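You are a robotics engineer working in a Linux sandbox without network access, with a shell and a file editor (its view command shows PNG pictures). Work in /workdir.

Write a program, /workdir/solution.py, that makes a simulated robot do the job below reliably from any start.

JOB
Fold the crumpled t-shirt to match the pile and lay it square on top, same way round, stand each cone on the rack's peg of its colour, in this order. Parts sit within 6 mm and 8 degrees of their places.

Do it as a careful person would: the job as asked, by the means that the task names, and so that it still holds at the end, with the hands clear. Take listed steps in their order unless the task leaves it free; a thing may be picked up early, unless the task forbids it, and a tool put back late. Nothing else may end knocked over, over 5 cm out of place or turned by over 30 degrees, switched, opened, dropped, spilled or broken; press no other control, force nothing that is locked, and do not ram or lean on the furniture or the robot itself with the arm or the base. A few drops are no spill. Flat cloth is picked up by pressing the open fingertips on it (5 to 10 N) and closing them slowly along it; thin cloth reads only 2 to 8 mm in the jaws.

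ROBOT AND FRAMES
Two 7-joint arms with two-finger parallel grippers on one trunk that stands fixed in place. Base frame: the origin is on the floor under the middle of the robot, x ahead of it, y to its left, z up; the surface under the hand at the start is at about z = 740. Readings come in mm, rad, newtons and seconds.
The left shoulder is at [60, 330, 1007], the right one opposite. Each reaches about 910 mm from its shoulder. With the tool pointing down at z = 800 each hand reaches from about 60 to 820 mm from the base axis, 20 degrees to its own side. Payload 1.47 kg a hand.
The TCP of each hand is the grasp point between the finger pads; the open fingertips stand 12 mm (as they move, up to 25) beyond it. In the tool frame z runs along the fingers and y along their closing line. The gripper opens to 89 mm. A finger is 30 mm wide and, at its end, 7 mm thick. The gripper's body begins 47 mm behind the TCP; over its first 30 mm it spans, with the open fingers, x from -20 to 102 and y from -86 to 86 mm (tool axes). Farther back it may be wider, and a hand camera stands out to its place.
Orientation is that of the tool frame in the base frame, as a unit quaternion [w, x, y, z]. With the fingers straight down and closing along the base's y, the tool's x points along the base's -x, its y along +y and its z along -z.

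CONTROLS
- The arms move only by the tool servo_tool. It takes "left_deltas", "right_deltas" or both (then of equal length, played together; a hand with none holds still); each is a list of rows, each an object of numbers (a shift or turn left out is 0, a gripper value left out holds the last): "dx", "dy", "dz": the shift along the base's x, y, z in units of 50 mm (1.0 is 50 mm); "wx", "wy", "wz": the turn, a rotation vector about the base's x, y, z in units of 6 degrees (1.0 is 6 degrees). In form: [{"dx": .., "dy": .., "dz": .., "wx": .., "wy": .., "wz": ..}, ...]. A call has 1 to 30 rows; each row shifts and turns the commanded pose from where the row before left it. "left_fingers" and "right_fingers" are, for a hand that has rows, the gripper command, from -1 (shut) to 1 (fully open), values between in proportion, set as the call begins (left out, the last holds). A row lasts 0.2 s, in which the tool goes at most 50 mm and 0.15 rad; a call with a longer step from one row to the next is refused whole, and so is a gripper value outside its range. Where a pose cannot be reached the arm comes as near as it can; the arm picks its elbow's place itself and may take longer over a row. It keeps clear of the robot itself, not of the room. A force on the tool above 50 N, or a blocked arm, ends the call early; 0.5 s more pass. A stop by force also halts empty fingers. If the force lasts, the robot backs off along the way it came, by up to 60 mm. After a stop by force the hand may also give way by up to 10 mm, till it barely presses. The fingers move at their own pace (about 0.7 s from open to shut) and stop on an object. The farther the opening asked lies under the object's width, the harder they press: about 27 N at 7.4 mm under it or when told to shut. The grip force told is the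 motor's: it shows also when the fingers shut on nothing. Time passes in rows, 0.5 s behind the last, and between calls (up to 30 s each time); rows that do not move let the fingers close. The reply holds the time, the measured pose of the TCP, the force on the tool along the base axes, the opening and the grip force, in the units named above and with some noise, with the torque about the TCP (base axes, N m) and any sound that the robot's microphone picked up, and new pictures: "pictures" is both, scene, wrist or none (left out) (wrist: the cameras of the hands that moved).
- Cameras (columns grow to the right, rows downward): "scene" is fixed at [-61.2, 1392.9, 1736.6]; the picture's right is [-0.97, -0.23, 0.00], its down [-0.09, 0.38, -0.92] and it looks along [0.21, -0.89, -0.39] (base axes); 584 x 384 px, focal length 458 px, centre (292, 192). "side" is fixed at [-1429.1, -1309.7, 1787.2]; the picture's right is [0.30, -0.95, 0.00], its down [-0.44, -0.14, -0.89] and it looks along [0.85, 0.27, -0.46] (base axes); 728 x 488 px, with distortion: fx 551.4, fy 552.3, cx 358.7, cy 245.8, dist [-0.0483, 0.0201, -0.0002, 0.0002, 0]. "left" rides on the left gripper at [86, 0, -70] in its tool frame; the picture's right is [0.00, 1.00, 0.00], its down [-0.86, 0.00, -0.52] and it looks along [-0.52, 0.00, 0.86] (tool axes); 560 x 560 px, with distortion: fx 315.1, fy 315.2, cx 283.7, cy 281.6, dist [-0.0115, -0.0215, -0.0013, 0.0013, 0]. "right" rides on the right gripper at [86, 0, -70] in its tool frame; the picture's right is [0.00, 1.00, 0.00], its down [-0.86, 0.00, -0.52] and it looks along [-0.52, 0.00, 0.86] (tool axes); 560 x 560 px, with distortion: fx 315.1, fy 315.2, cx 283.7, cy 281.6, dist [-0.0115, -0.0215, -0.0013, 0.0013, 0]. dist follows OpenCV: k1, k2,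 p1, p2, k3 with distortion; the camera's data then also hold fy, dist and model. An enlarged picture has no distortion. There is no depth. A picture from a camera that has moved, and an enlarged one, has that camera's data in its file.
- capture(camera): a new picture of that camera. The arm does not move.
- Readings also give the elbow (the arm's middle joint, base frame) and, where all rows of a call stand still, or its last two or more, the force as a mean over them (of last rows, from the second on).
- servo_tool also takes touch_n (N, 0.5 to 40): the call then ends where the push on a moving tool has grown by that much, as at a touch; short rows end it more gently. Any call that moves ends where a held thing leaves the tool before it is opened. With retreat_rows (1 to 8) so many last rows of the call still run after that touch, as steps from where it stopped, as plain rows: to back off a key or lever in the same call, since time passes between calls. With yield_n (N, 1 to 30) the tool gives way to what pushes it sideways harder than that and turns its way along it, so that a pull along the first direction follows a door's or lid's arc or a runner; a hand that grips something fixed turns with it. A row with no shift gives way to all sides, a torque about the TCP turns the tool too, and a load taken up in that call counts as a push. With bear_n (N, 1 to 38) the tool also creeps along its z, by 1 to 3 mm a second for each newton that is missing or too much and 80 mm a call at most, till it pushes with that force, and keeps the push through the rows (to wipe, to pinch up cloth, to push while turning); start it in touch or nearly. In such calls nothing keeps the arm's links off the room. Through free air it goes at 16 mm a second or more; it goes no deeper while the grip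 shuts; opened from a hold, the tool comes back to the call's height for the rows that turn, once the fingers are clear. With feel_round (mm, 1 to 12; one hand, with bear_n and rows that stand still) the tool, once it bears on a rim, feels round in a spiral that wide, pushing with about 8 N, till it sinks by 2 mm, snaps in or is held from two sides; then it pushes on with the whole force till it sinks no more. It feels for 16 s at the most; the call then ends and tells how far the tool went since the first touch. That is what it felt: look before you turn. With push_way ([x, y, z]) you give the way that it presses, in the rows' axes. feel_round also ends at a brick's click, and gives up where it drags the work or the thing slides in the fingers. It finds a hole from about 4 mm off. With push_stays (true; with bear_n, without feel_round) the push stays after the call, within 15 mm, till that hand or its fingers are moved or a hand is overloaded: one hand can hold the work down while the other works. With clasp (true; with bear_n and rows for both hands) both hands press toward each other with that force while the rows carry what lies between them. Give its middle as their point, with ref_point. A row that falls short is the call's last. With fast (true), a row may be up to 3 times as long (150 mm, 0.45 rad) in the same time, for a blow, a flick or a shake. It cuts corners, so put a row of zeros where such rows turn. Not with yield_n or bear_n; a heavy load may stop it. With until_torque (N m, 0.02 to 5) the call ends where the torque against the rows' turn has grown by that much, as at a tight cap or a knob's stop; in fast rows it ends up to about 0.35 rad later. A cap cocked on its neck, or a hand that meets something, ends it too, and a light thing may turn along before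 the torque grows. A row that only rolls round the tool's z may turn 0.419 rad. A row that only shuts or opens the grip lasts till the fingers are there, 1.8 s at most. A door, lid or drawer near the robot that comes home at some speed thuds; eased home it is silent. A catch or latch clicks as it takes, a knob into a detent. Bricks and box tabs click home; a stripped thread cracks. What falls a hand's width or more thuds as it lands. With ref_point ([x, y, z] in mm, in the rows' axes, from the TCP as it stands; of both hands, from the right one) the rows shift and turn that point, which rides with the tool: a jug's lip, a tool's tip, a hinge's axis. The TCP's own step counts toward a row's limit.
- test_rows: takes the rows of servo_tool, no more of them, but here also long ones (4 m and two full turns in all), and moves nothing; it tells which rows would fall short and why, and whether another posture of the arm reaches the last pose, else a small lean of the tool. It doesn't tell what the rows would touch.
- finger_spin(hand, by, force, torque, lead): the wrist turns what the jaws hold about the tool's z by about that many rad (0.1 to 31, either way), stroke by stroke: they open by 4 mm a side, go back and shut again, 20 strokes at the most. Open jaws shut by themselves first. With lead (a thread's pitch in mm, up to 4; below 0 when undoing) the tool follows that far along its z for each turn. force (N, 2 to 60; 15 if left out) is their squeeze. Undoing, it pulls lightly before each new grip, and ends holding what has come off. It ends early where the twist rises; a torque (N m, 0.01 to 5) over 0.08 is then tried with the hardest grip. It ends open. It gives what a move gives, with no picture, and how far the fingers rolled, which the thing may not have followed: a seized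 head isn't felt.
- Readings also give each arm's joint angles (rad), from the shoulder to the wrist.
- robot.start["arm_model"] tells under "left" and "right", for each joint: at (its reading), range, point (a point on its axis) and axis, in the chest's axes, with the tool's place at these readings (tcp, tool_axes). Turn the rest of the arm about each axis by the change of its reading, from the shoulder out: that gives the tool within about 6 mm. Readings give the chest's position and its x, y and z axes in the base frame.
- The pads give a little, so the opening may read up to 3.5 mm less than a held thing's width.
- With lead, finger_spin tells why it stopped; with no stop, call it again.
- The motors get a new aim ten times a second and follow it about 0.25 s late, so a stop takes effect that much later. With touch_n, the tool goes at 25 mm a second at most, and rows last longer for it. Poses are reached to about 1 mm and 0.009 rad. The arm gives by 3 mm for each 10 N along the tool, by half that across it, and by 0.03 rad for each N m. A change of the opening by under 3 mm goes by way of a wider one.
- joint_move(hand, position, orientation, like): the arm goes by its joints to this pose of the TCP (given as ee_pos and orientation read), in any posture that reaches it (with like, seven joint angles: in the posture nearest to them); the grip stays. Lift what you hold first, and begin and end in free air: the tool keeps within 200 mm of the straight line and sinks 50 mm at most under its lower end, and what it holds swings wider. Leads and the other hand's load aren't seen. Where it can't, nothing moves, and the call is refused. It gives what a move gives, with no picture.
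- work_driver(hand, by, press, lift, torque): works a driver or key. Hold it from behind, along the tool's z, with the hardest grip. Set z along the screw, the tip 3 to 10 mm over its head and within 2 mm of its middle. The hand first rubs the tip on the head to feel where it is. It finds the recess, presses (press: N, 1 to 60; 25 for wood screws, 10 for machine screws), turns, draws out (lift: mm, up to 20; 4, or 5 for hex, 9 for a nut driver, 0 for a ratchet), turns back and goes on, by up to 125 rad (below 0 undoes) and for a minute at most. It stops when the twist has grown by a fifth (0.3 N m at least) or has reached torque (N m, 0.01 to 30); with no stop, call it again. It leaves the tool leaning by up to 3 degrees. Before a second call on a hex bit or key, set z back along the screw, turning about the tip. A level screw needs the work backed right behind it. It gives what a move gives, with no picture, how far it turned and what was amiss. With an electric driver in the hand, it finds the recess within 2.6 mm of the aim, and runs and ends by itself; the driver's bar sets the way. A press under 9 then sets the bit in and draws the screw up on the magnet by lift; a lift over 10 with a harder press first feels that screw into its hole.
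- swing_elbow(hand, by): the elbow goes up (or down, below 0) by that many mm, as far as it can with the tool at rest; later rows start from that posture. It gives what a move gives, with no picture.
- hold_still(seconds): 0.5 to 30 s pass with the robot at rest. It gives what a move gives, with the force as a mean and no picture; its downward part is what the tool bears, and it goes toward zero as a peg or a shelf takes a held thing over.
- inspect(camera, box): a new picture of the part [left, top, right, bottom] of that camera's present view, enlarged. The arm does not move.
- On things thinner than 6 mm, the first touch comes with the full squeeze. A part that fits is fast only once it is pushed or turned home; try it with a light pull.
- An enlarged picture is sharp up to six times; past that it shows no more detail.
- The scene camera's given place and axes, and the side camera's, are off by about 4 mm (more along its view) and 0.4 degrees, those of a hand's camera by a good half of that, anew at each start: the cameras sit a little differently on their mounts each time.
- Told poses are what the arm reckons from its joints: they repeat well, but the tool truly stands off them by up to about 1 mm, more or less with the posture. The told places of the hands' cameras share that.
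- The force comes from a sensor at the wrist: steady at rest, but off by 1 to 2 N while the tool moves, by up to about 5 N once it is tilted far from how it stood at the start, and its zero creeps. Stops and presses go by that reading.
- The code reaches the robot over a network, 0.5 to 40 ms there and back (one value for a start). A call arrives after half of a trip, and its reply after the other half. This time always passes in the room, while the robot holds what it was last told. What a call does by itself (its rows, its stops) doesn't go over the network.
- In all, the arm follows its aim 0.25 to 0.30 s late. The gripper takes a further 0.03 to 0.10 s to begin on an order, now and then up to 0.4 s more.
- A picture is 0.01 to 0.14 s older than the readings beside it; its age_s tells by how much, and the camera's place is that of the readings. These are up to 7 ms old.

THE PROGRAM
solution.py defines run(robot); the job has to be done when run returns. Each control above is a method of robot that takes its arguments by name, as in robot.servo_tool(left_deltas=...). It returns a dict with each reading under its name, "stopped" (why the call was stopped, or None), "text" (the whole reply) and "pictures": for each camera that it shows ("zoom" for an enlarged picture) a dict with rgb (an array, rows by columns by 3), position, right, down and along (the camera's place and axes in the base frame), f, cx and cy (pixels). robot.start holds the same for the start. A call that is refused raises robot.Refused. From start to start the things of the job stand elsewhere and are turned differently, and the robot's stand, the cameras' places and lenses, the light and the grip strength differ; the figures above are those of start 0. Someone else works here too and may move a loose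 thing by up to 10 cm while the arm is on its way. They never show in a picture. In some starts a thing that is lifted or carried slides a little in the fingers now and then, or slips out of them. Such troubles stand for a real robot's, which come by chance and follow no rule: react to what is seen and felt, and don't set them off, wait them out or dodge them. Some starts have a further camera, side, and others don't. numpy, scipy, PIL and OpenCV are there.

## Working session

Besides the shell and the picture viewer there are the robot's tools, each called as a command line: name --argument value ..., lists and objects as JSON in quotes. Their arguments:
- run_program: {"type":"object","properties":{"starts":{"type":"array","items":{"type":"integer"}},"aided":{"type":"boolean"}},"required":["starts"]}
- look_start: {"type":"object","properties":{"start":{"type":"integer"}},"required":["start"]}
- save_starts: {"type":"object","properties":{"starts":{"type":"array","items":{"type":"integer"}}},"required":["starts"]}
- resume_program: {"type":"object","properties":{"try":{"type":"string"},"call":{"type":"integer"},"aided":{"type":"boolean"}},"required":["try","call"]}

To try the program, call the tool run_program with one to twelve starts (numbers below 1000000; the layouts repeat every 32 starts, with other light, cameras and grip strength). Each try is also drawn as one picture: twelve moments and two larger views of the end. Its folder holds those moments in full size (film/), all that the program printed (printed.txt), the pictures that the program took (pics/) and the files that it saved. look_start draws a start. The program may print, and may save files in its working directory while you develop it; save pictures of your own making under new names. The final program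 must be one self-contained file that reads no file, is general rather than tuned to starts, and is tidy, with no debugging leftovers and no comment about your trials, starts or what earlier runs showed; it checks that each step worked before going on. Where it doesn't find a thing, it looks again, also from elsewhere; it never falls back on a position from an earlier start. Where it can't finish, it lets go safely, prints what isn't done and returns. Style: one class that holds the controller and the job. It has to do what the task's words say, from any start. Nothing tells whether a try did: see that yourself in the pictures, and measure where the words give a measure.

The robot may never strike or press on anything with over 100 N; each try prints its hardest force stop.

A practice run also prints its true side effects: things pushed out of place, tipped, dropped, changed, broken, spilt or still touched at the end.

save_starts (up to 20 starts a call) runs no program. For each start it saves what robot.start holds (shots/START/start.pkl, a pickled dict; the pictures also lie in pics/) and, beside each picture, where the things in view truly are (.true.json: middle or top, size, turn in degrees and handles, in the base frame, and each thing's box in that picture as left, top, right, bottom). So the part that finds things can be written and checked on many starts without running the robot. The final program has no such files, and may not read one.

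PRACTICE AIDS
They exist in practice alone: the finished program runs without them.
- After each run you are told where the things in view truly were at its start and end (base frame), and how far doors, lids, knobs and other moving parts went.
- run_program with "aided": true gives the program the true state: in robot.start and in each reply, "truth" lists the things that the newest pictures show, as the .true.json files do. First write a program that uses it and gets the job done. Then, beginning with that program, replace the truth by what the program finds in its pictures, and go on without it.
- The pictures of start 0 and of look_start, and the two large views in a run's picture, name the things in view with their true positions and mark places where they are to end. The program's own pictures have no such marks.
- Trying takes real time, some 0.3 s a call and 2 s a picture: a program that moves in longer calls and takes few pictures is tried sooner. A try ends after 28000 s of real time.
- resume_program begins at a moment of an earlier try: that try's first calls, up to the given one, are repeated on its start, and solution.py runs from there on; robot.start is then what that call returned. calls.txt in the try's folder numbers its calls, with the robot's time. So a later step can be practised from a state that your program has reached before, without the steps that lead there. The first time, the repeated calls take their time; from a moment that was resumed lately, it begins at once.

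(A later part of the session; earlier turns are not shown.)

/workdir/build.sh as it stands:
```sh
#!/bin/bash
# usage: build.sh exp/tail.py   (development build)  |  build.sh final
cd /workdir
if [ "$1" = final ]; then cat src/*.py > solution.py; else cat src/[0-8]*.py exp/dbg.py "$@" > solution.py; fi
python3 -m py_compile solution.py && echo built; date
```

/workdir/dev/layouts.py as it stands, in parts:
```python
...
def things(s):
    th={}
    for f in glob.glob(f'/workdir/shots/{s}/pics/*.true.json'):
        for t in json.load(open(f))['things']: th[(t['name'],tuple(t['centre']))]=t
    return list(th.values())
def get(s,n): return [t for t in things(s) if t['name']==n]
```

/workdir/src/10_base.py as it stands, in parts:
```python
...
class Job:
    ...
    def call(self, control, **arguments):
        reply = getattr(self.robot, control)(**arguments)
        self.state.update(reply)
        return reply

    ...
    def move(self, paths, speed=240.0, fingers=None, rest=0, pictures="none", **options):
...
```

View /workdir/dev/v.jpg

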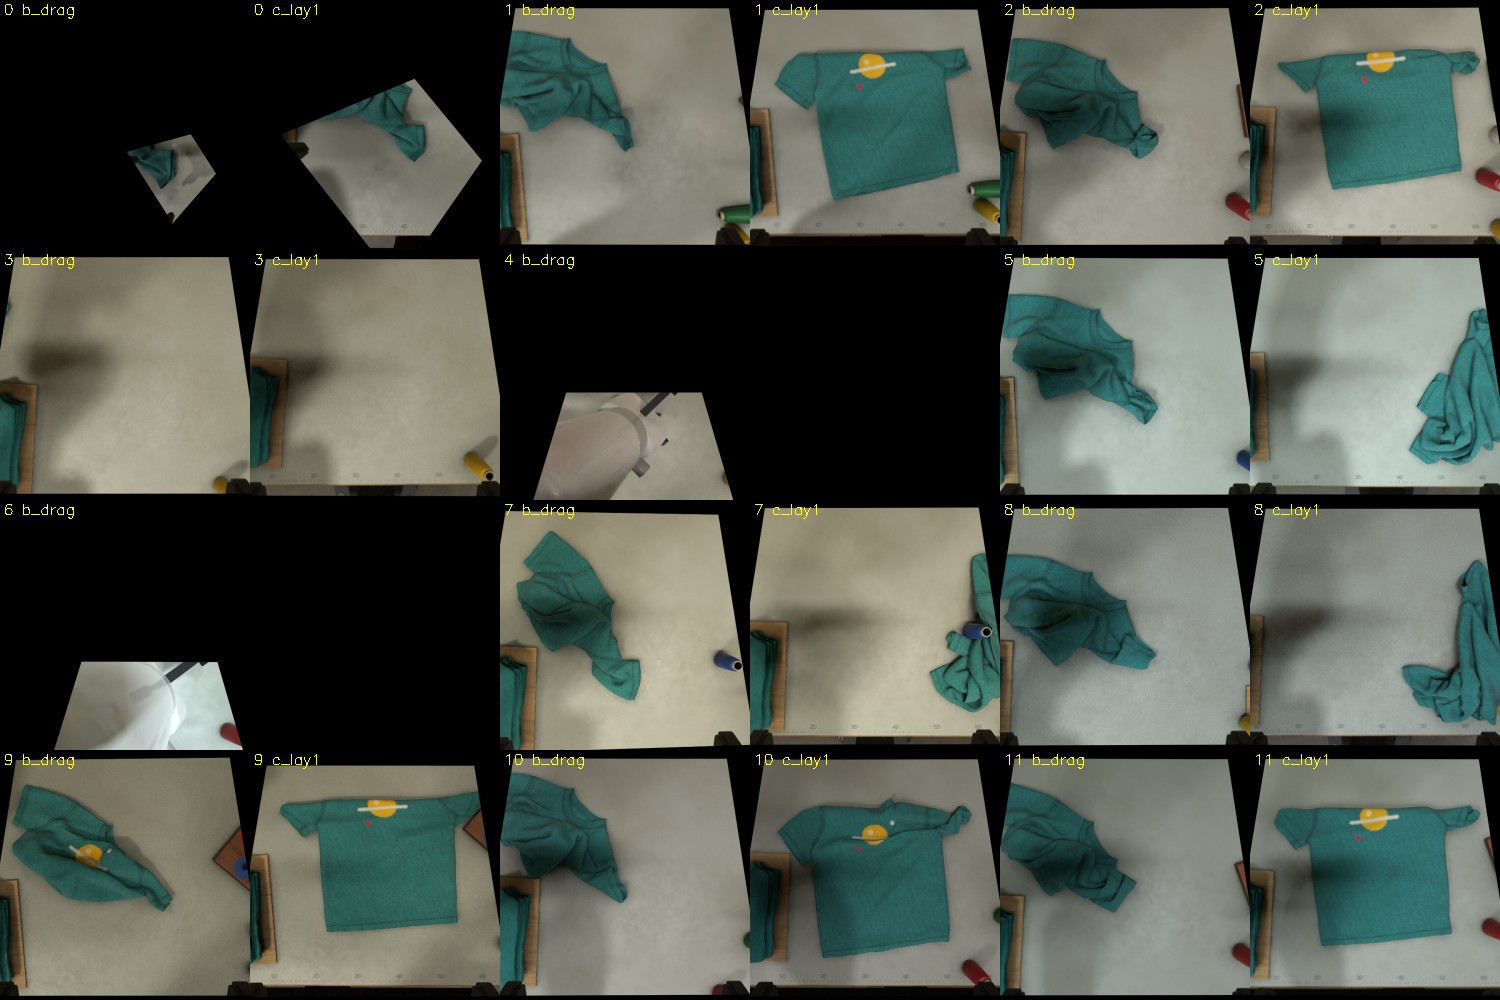

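```bash
cd /workdir; cat dev/layouts.py; python3 - <<'E'
import sys; sys.path.insert(0,'dev')
from layouts import *
for s in range(32):
    T=things(s)
    T=T if isinstance(T,list) else list(T.values())
    f=lambda n:[t for t in T if n in t['name']]
    pile=max(f('folded'),key=lambda t:t['centre'][2]); tb=f('thread board')[0]; rack=f('rack')[0]; heap=[t for t in T if t['name']=='teal t-shirt'][0]
    print(s,'edge',round(tb['centre'][0]-150),'pile',pile['centre'][:2],'heap',heap['centre'][:2],'rack',rack['centre'][:2],rack.get('yaw_deg',rack.get('turn_deg')),'tb',tb['centre'][1],'cones',[(int(c['centre'][0]),int(c['centre'][1])) for c in sorted(f('cone'),key=lambda c:-c['centre'][1]) if 'rack' not in c['name']][:3])
E
ls shots/0 shots/0/pics
```

```text
import json,glob,numpy as np
def things(s):
    th={}
    for f in glob.glob(f'/workdir/shots/{s}/pics/*.true.json'):
        for t in json.load(open(f))['things']: th[(t['name'],tuple(t['centre']))]=t
    return list(th.values())
def get(s,n): return [t for t in things(s) if t['name']==n]
0 edge 218 pile [410.0, 373.0] heap [755.0, 465.0] rack [604.0, -311.0] None tb -372.0 cones [(310, -146), (376, -222), (306, -356)]
1 edge 167 pile [360.0, 468.0] heap [686.0, 506.0] rack [551.0, -276.0] None tb -325.0 cones [(270, -145), (311, -154), (236, -291)]
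2 edge 217 pile [428.0, 299.0] heap [720.0, 318.0] rack [626.0, -434.0] None tb -475.0 cones [(393, -318), (493, -349), (270, -353)]
3 edge 267 pile [473.0, 330.0] heap [767.0, 377.0] rack [618.0, -419.0] None tb -425.0 cones [(356, -228), (308, -400), (417, -413)]
4 edge 228 pile [421.0, 113.0] heap [712.0, 161.0] rack [580.0, -593.0] None tb -679.0 cones [(338, -487), (397, -636), (430, -732)]
5 edge 267 pile [481.0, 430.0] heap [800.0, 443.0] rack [648.0, -407.0] None tb -375.0 cones [(427, -226), (333, -414), (478, -426)]
6 edge 274 pile [469.0, 159.0] heap [745.0, 177.0] rack [674.0, -616.0] None tb -622.0 cones [(380, -427), (479, -527), (471, -710)]
7 edge 217 pile [392.0, 326.0] heap [737.0, 425.0] rack [570.0, -395.0] None tb -425.0 cones [(494, -232), (260, -322), (403, -388)]
8 edge 267 pile [457.0, 350.0] heap [753.0, 407.0] rack [670.0, -506.0] None tb -425.0 cones [(392, -324), (527, -347), (369, -388)]
9 edge 167 pile [369.0, 164.0] heap [648.0, 185.0] rack [543.0, -518.0] None tb -625.0 cones [(300, -502), (387, -506), (218, -605)]
10 edge 167 pile [387.0, 447.0] heap [696.0, 523.0] rack [491.0, -312.0] None tb -325.0 cones [(243, -105), (370, -179), (282, -358)]
11 edge 167 pile [350.0, 471.0] heap [663.0, 536.0] rack [527.0, -266.0] None tb -325.0 cones [(343, -164), (264, -227), (306, -300)]
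12 edge 217 pile [430.0, 485.0] heap [725.0, 581.0] rack [589.0, -339.0] None tb -275.0 cones [(578, -116), (406, -198), (261, -397)]
13 edge 232 pile [417.0, 111.0] heap [691.0, 151.0] rack [598.0, -675.0] None tb -656.0 cones [(349, -487), (565, -524), (448, -535)]
14 edge 230 pile [420.0, 408.0] heap [713.0, 476.0] rack [603.0, -389.0] None tb -351.0 cones [(303, -245), (305, -402), (451, -408)]
15 edge 276 pile [469.0, 139.0] heap [749.0, 195.0] rack [651.0, -491.0] None tb -602.0 cones [(370, -413), (458, -481), (485, -565)]
16 edge 267 pile [464.0, 365.0] heap [749.0, 454.0] rack [673.0, -367.0] None tb -425.0 cones [(347, -212), (503, -275), (324, -459)]
17 edge 283 pile [453.0, 357.0] heap [790.0, 410.0] rack [676.0, -446.0] None tb -438.0 cones [(396, -268), (345, -484), (547, -492)]
18 edge 267 pile [469.0, 447.0] heap [755.0, 484.0] rack [575.0, -188.0] None tb -325.0 cones [(415, -159), (346, -217), (302, -315)]
19 edge 167 pile [368.0, 324.0] heap [640.0, 377.0] rack [559.0, -484.0] None tb -425.0 cones [(287, -234), (303, -299), (219, -429)]
20 edge 267 pile [456.0, 241.0] heap [793.0, 303.0] rack [609.0, -540.0] None tb -525.0 cones [(458, -349), (309, -368), (362, -486)]
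21 edge 217 pile [421.0, 486.0] heap [689.0, 522.0] rack [601.0, -131.0] None tb -275.0 cones [(308, -51), (423, -124), (410, -216)]
22 edge 217 pile [417.0, 324.0] heap [745.0, 364.0] rack [616.0, -372.0] None tb -475.0 cones [(372, -322), (349, -401), (365, -469)]
23 edge 267 pile [464.0, 323.0] heap [772.0, 370.0] rack [645.0, -311.0] None tb -425.0 cones [(498, -261), (477, -367), (336, -484)]
24 edge 317 pile [494.0, 258.0] heap [825.0, 309.0] rack [721.0, -456.0] None tb -525.0 cones [(446, -362), (511, -440), (366, -528)]
25 edge 217 pile [412.0, 290.0] heap [759.0, 377.0] rack [555.0, -339.0] None tb -475.0 cones [(282, -257), (380, -328), (553, -512)]
26 edge 267 pile [452.0, 369.0] heap [760.0, 421.0] rack [639.0, -304.0] None tb -425.0 cones [(378, -334), (385, -389), (550, -429)]
shots/0:
pics
start.pkl

shots/0/pics:
000_left.json
000_left.png
000_left.true.json
000_right.json
000_right.png
000_right.true.json
000_scene.json
000_scene.png
000_scene.true.json
000_side.json
000_side.png
000_side.true.jsonTraceback (most recent call last):
  File "<stdin>", line 7, in <module>
ValueError: max() iterable argument is empty
```

```bash
cd /workdir; python3 - <<'E'
import cv2,numpy as np,os
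ims=[]
for s in (1,9,10,11,19,21):
    f=f'shots/{s}/pics/000_scene.png'
    im=cv2.imread(f); im=cv2.resize(im,(600,400)); cv2.putText(im,str(s),(5,20),0,0.7,(0,255,255),2); ims.append(im)
cv2.imwrite('dev/v.jpg',np.vstack([np.hstack(ims[:3]),np.hstack(ims[3:])]))
E
```

```text
(no output)
```

View /workdir/dev/v.jpg

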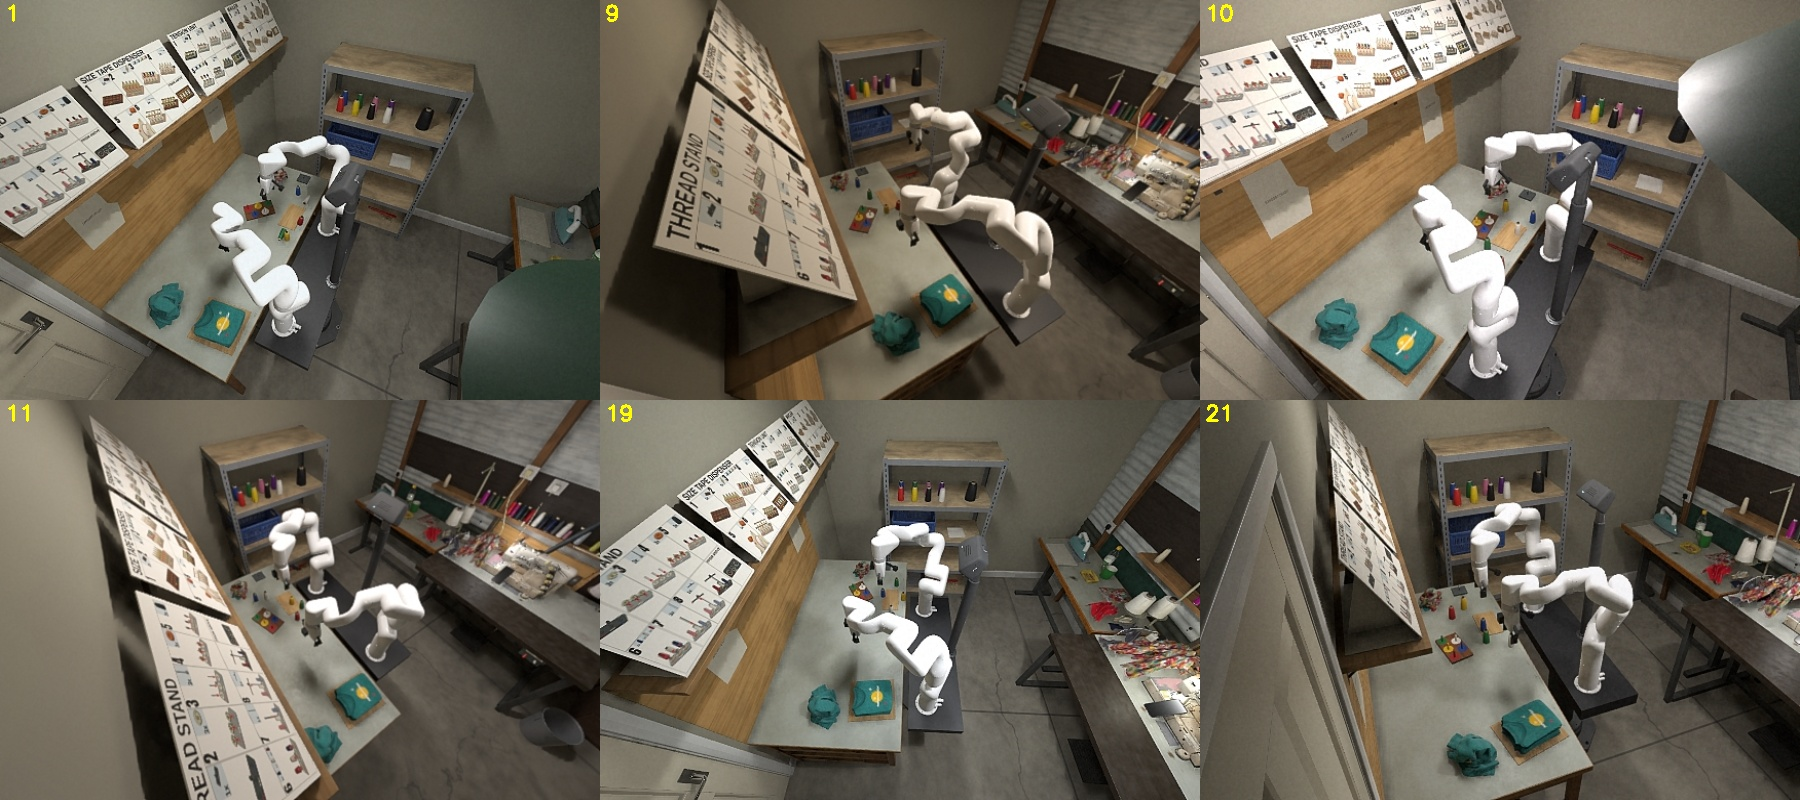

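```bash
cd /workdir; ls runs/007_start4 runs/007_start9 | head -40; cat exp/e3.py | sed -n 1,200p; python3 dev/grid.py 007_start4,007_start9,007_start1 380 '[c-h]_*'
```

```text
runs/007_start4:
a_drag.png
b_lay1.png
c_lay2.png
calls.txt
d_sleeves.png
film
film.png
pics
printed.txt
solution.py

runs/007_start9:
a_drag.png
b_lay1.png
c_lay2.png
calls.txt
d_sleeves.png
film
film.png
pics
printed.txt
solution.py
def run(robot):
    j = Job(robot)
    t = truth(j)
    yc, edge, pile = corridor(j)
    var = {755: 0, 686: 1, 720: 2, 712: 3, 753: 4, 648: 5}[int(t['centre'][0])]
    print('variant', var, yc, edge)
    bear = var in (4, 5)
    c = np.array(t['centre']); s = np.array(t['own_corners'][2])
    inward = unit((c - s)[:2])
    j.move({'right': park(j, 'right', yc), 'left': [450, j.pose('left')[1], 1050, math.pi, 0, 0]})
    pinch(j, {'left': (s[:2] + inward * 15, bearing(inward))}, bear=bear)
    P = j.pose('left')
    goal = np.array([edge + 400, yc - 60])
    j.move({'left': [shifted(P, dz=25), tip_pose([*goal, TABLE + 25], P[3] - 0.3, lean_for('left', goal)), tip_pose([*goal, TABLE + 10], P[3] - 0.3, lean_for('left', goal))]})
    j.grip({'left': 40})
    t = look(j, edge + 420, yc + 100, 'a_drag')
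    c = np.array(t['centre']); a = np.array(t['own_corners'][2]); b = np.array(t['own_corners'][3])
    ia = unit((c - a)[:2]); ib = unit((c - b)[:2])
    j.move({'left': [560, yc + 250, 1000, math.pi, 0, 0], 'right': [450, yc - 200, 1000, -math.pi, 0, 0]})
    pinch(j, {'right': (a[:2] + ia * 15, bearing(ia)), 'left': (b[:2] + ib * 15, bearing(ib))}, bear=bear)
    def both(x, z, span, lean=0.0, inw=0.3):
        out = {}
        for h in HANDS:
            p = [x, yc + SIDE[h] * span / 2, z]
            out[h] = tip_pose(p, SIDE[h] * math.pi, lean_for(h, p) + (lean, -SIDE[h] * inw))
        return out
    def go(w, **k):
        return j.move({h: [q[h] for q in w] for h in HANDS}, **k)
    go([{h: shifted(j.pose(h), dz=150) for h in HANDS}, both(edge + 200, 1110, 380), both(edge + 60, 1090, 405), both(edge + 60, 1030, 405), both(edge + 420, 790, 405, 0.2), both(edge + 450, 752, 405, 0.2)])
    j.grip({h: 40 for h in HANDS})
    t = look(j, edge + 300, yc, 'b_lay1')
    hem = sorted([np.array(k[:2]) for k in t['own_corners'][:2]], key=lambda p: -p[1])
    v = unit(hem[0] - hem[1]); u = np.array([v[1], -v[0]])
    j.move({'left': [400, yc + 200, 1000, math.pi, 0, 0], 'right': [400, yc - 200, 1000, -math.pi, 0, 0]})
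    pinch(j, {'left': (hem[0] - v * 10 + u * 18, bearing(v)), 'right': (hem[1] + v * 10 + u * 18, bearing(v))}, bear=bear)
    W = 250
    go([both(edge + 230, 900, W - 15, inw=0.1), both(edge + 200, 1190, W - 10, 0.3, 0.1), both(edge + 20, 1190, W, 0.3, 0.1)], rest=2, pictures='scene')
    print(truth(j))
    go([both(edge + 30, 1110, W, 0.3, 0.1), both(edge + 420, 800, W, 0.1, 0.1), both(edge + 480, 765, W, 0.0, 0.1), both(edge + 485, 748, W, 0.0, 0.1)])
    if var in (1, 3, 5):
        go([both(edge + 485, 785, W - 30, 0, 0.15), both(edge + 485, 790, 170, 0, 0.3), both(edge + 485, 760, 120, 0, 0.4)], speed=120)
    j.grip({h: 30 for h in HANDS})
    t = look(j, edge + 290, yc, 'c_lay2')
    n = np.array(t['neck'][:2])
    hem = sorted([np.array(k[:2]) for k in t['own_corners'][:2]], key=lambda p: -p[1])
    slv = sorted([np.array(k[:2]) for k in t['own_corners'][2:]], key=lambda p: -p[1])
    u = unit((hem[0] + hem[1]) / 2 - n); v = np.array([-u[1], u[0]])
    def fold(hand, p, a):
        sg = SIDE[hand]
        r = (p - n) @ v * sg - 90
        pinch(j, {hand: (p, a)}, bear=bear, high=850)
        P = j.pose(hand)
        path = []
        for ang in (0.8, 1.57, 2.35, 3.14):
            q = p - v * sg * r * (1 - math.cos(ang))
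            path.append(tip_pose([*q, TABLE + 14 + 0.7 * r * math.sin(ang)], P[3], lean_for(hand, q)))
        j.move({hand: path}, speed=150)
        j.grip({hand: 30})
        j.move({hand: [shifted(j.pose(hand), dz=80), [450, yc + sg * 230, 950, sg * math.pi, 0, 0]]})
    j.move({'left': [450, yc + 230, 950, math.pi, 0, 0], 'right': [450, yc - 230, 950, -math.pi, 0, 0]})
    for k, h in enumerate(HANDS):
        fold(h, slv[k] - v * SIDE[h] * 22 + u * 5, bearing(v))
    t = look(j, edge + 290, yc, 'd_sleeves')
    if var not in (1, 3, 5):
        j.move({'left': [450, yc + 230, 950, math.pi, 0, 0], 'right': [450, yc - 230, 950, -math.pi, 0, 0]})
        for k, h in enumerate(HANDS):
            fold(h, hem[k] - v * SIDE[h] * 8 - u * 30, bearing(v))
        t = look(j, edge + 290, yc, 'e_flaps')
(1140, 760, 3)
```

View /workdir/dev/v.jpg

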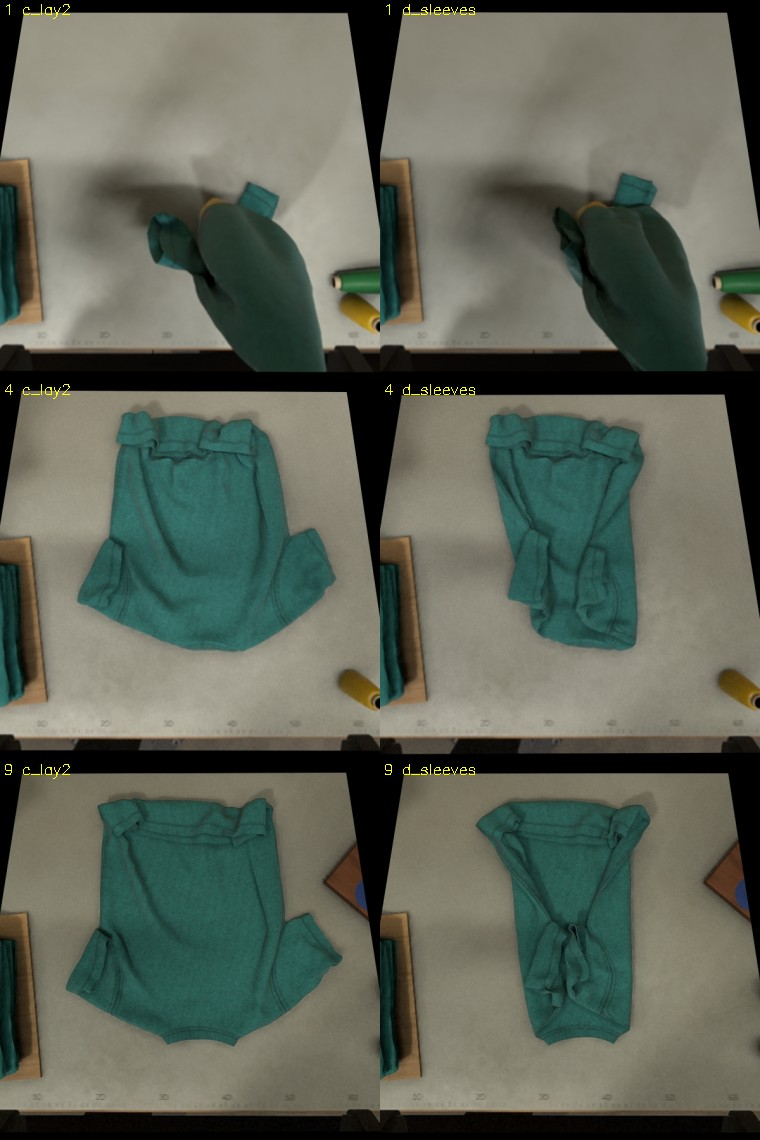

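```bash
cd /workdir; cat > exp/e5.py <<'E'
import pickle
def run(robot):
    j = Job(robot)
    D = {'start': j.state['truth']}
    def keep(name, pic):
        D[name] = (pic, j.state['truth'])
    r = j.move({'left': [560, 330, 1190, math.pi, 0.27, 0], 'right': [560, -450, 1190, -math.pi, 0.27, 0]}, pictures='wrist')
    keep('left', r['pictures']['left']); keep('right', r['pictures']['right'])
    keep('leftz', j.call('inspect', camera='left', box=[0, 0, 560, 420])['pictures']['zoom'])
    keep('rightz', j.call('inspect', camera='right', box=[0, 0, 560, 420])['pictures']['zoom'])
    T = j.state['truth'] + D['start'] + D['leftz'][1]
    heap = [t for t in T if t['name'] == 'teal t-shirt'][0]['centre']
    pile = [t for t in T if 'folded' in t['name']][0]['centre']
    rack = [t for t in T if 'rack' in t['name']][0]['centre']
    cones = np.mean([t['centre'] for t in T if 'cone' in t['name'] and 'rack' not in t['name']], 0)
    j.move({'left': [min(heap[0] - 64, 600), heap[1] - 40, 1100, math.pi, 0.45, 0], 'right': [rack[0] - 80, rack[1], 1000, -math.pi, 0.45, 0]})
    keep('heap', j.call('inspect', camera='left', box=[105, 0, 455, 350])['pictures']['zoom'])
    keep('rack', j.call('inspect', camera='right', box=[105, 60, 455, 410])['pictures']['zoom'])
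    j.move({'left': [pile[0] - 64, pile[1], 1130, math.pi, 0.27, 0], 'right': [cones[0] - 44, cones[1], 1130, -math.pi, 0.27, 0]})
    keep('pile', j.call('inspect', camera='left', box=[105, 0, 455, 350])['pictures']['zoom'])
    keep('cones', j.call('inspect', camera='right', box=[60, 0, 500, 400])['pictures']['zoom'])
    pickle.dump(D, open('data.pkl', 'wb'))
E
./build.sh exp/e5.py
```

```text
built
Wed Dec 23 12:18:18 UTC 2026
```

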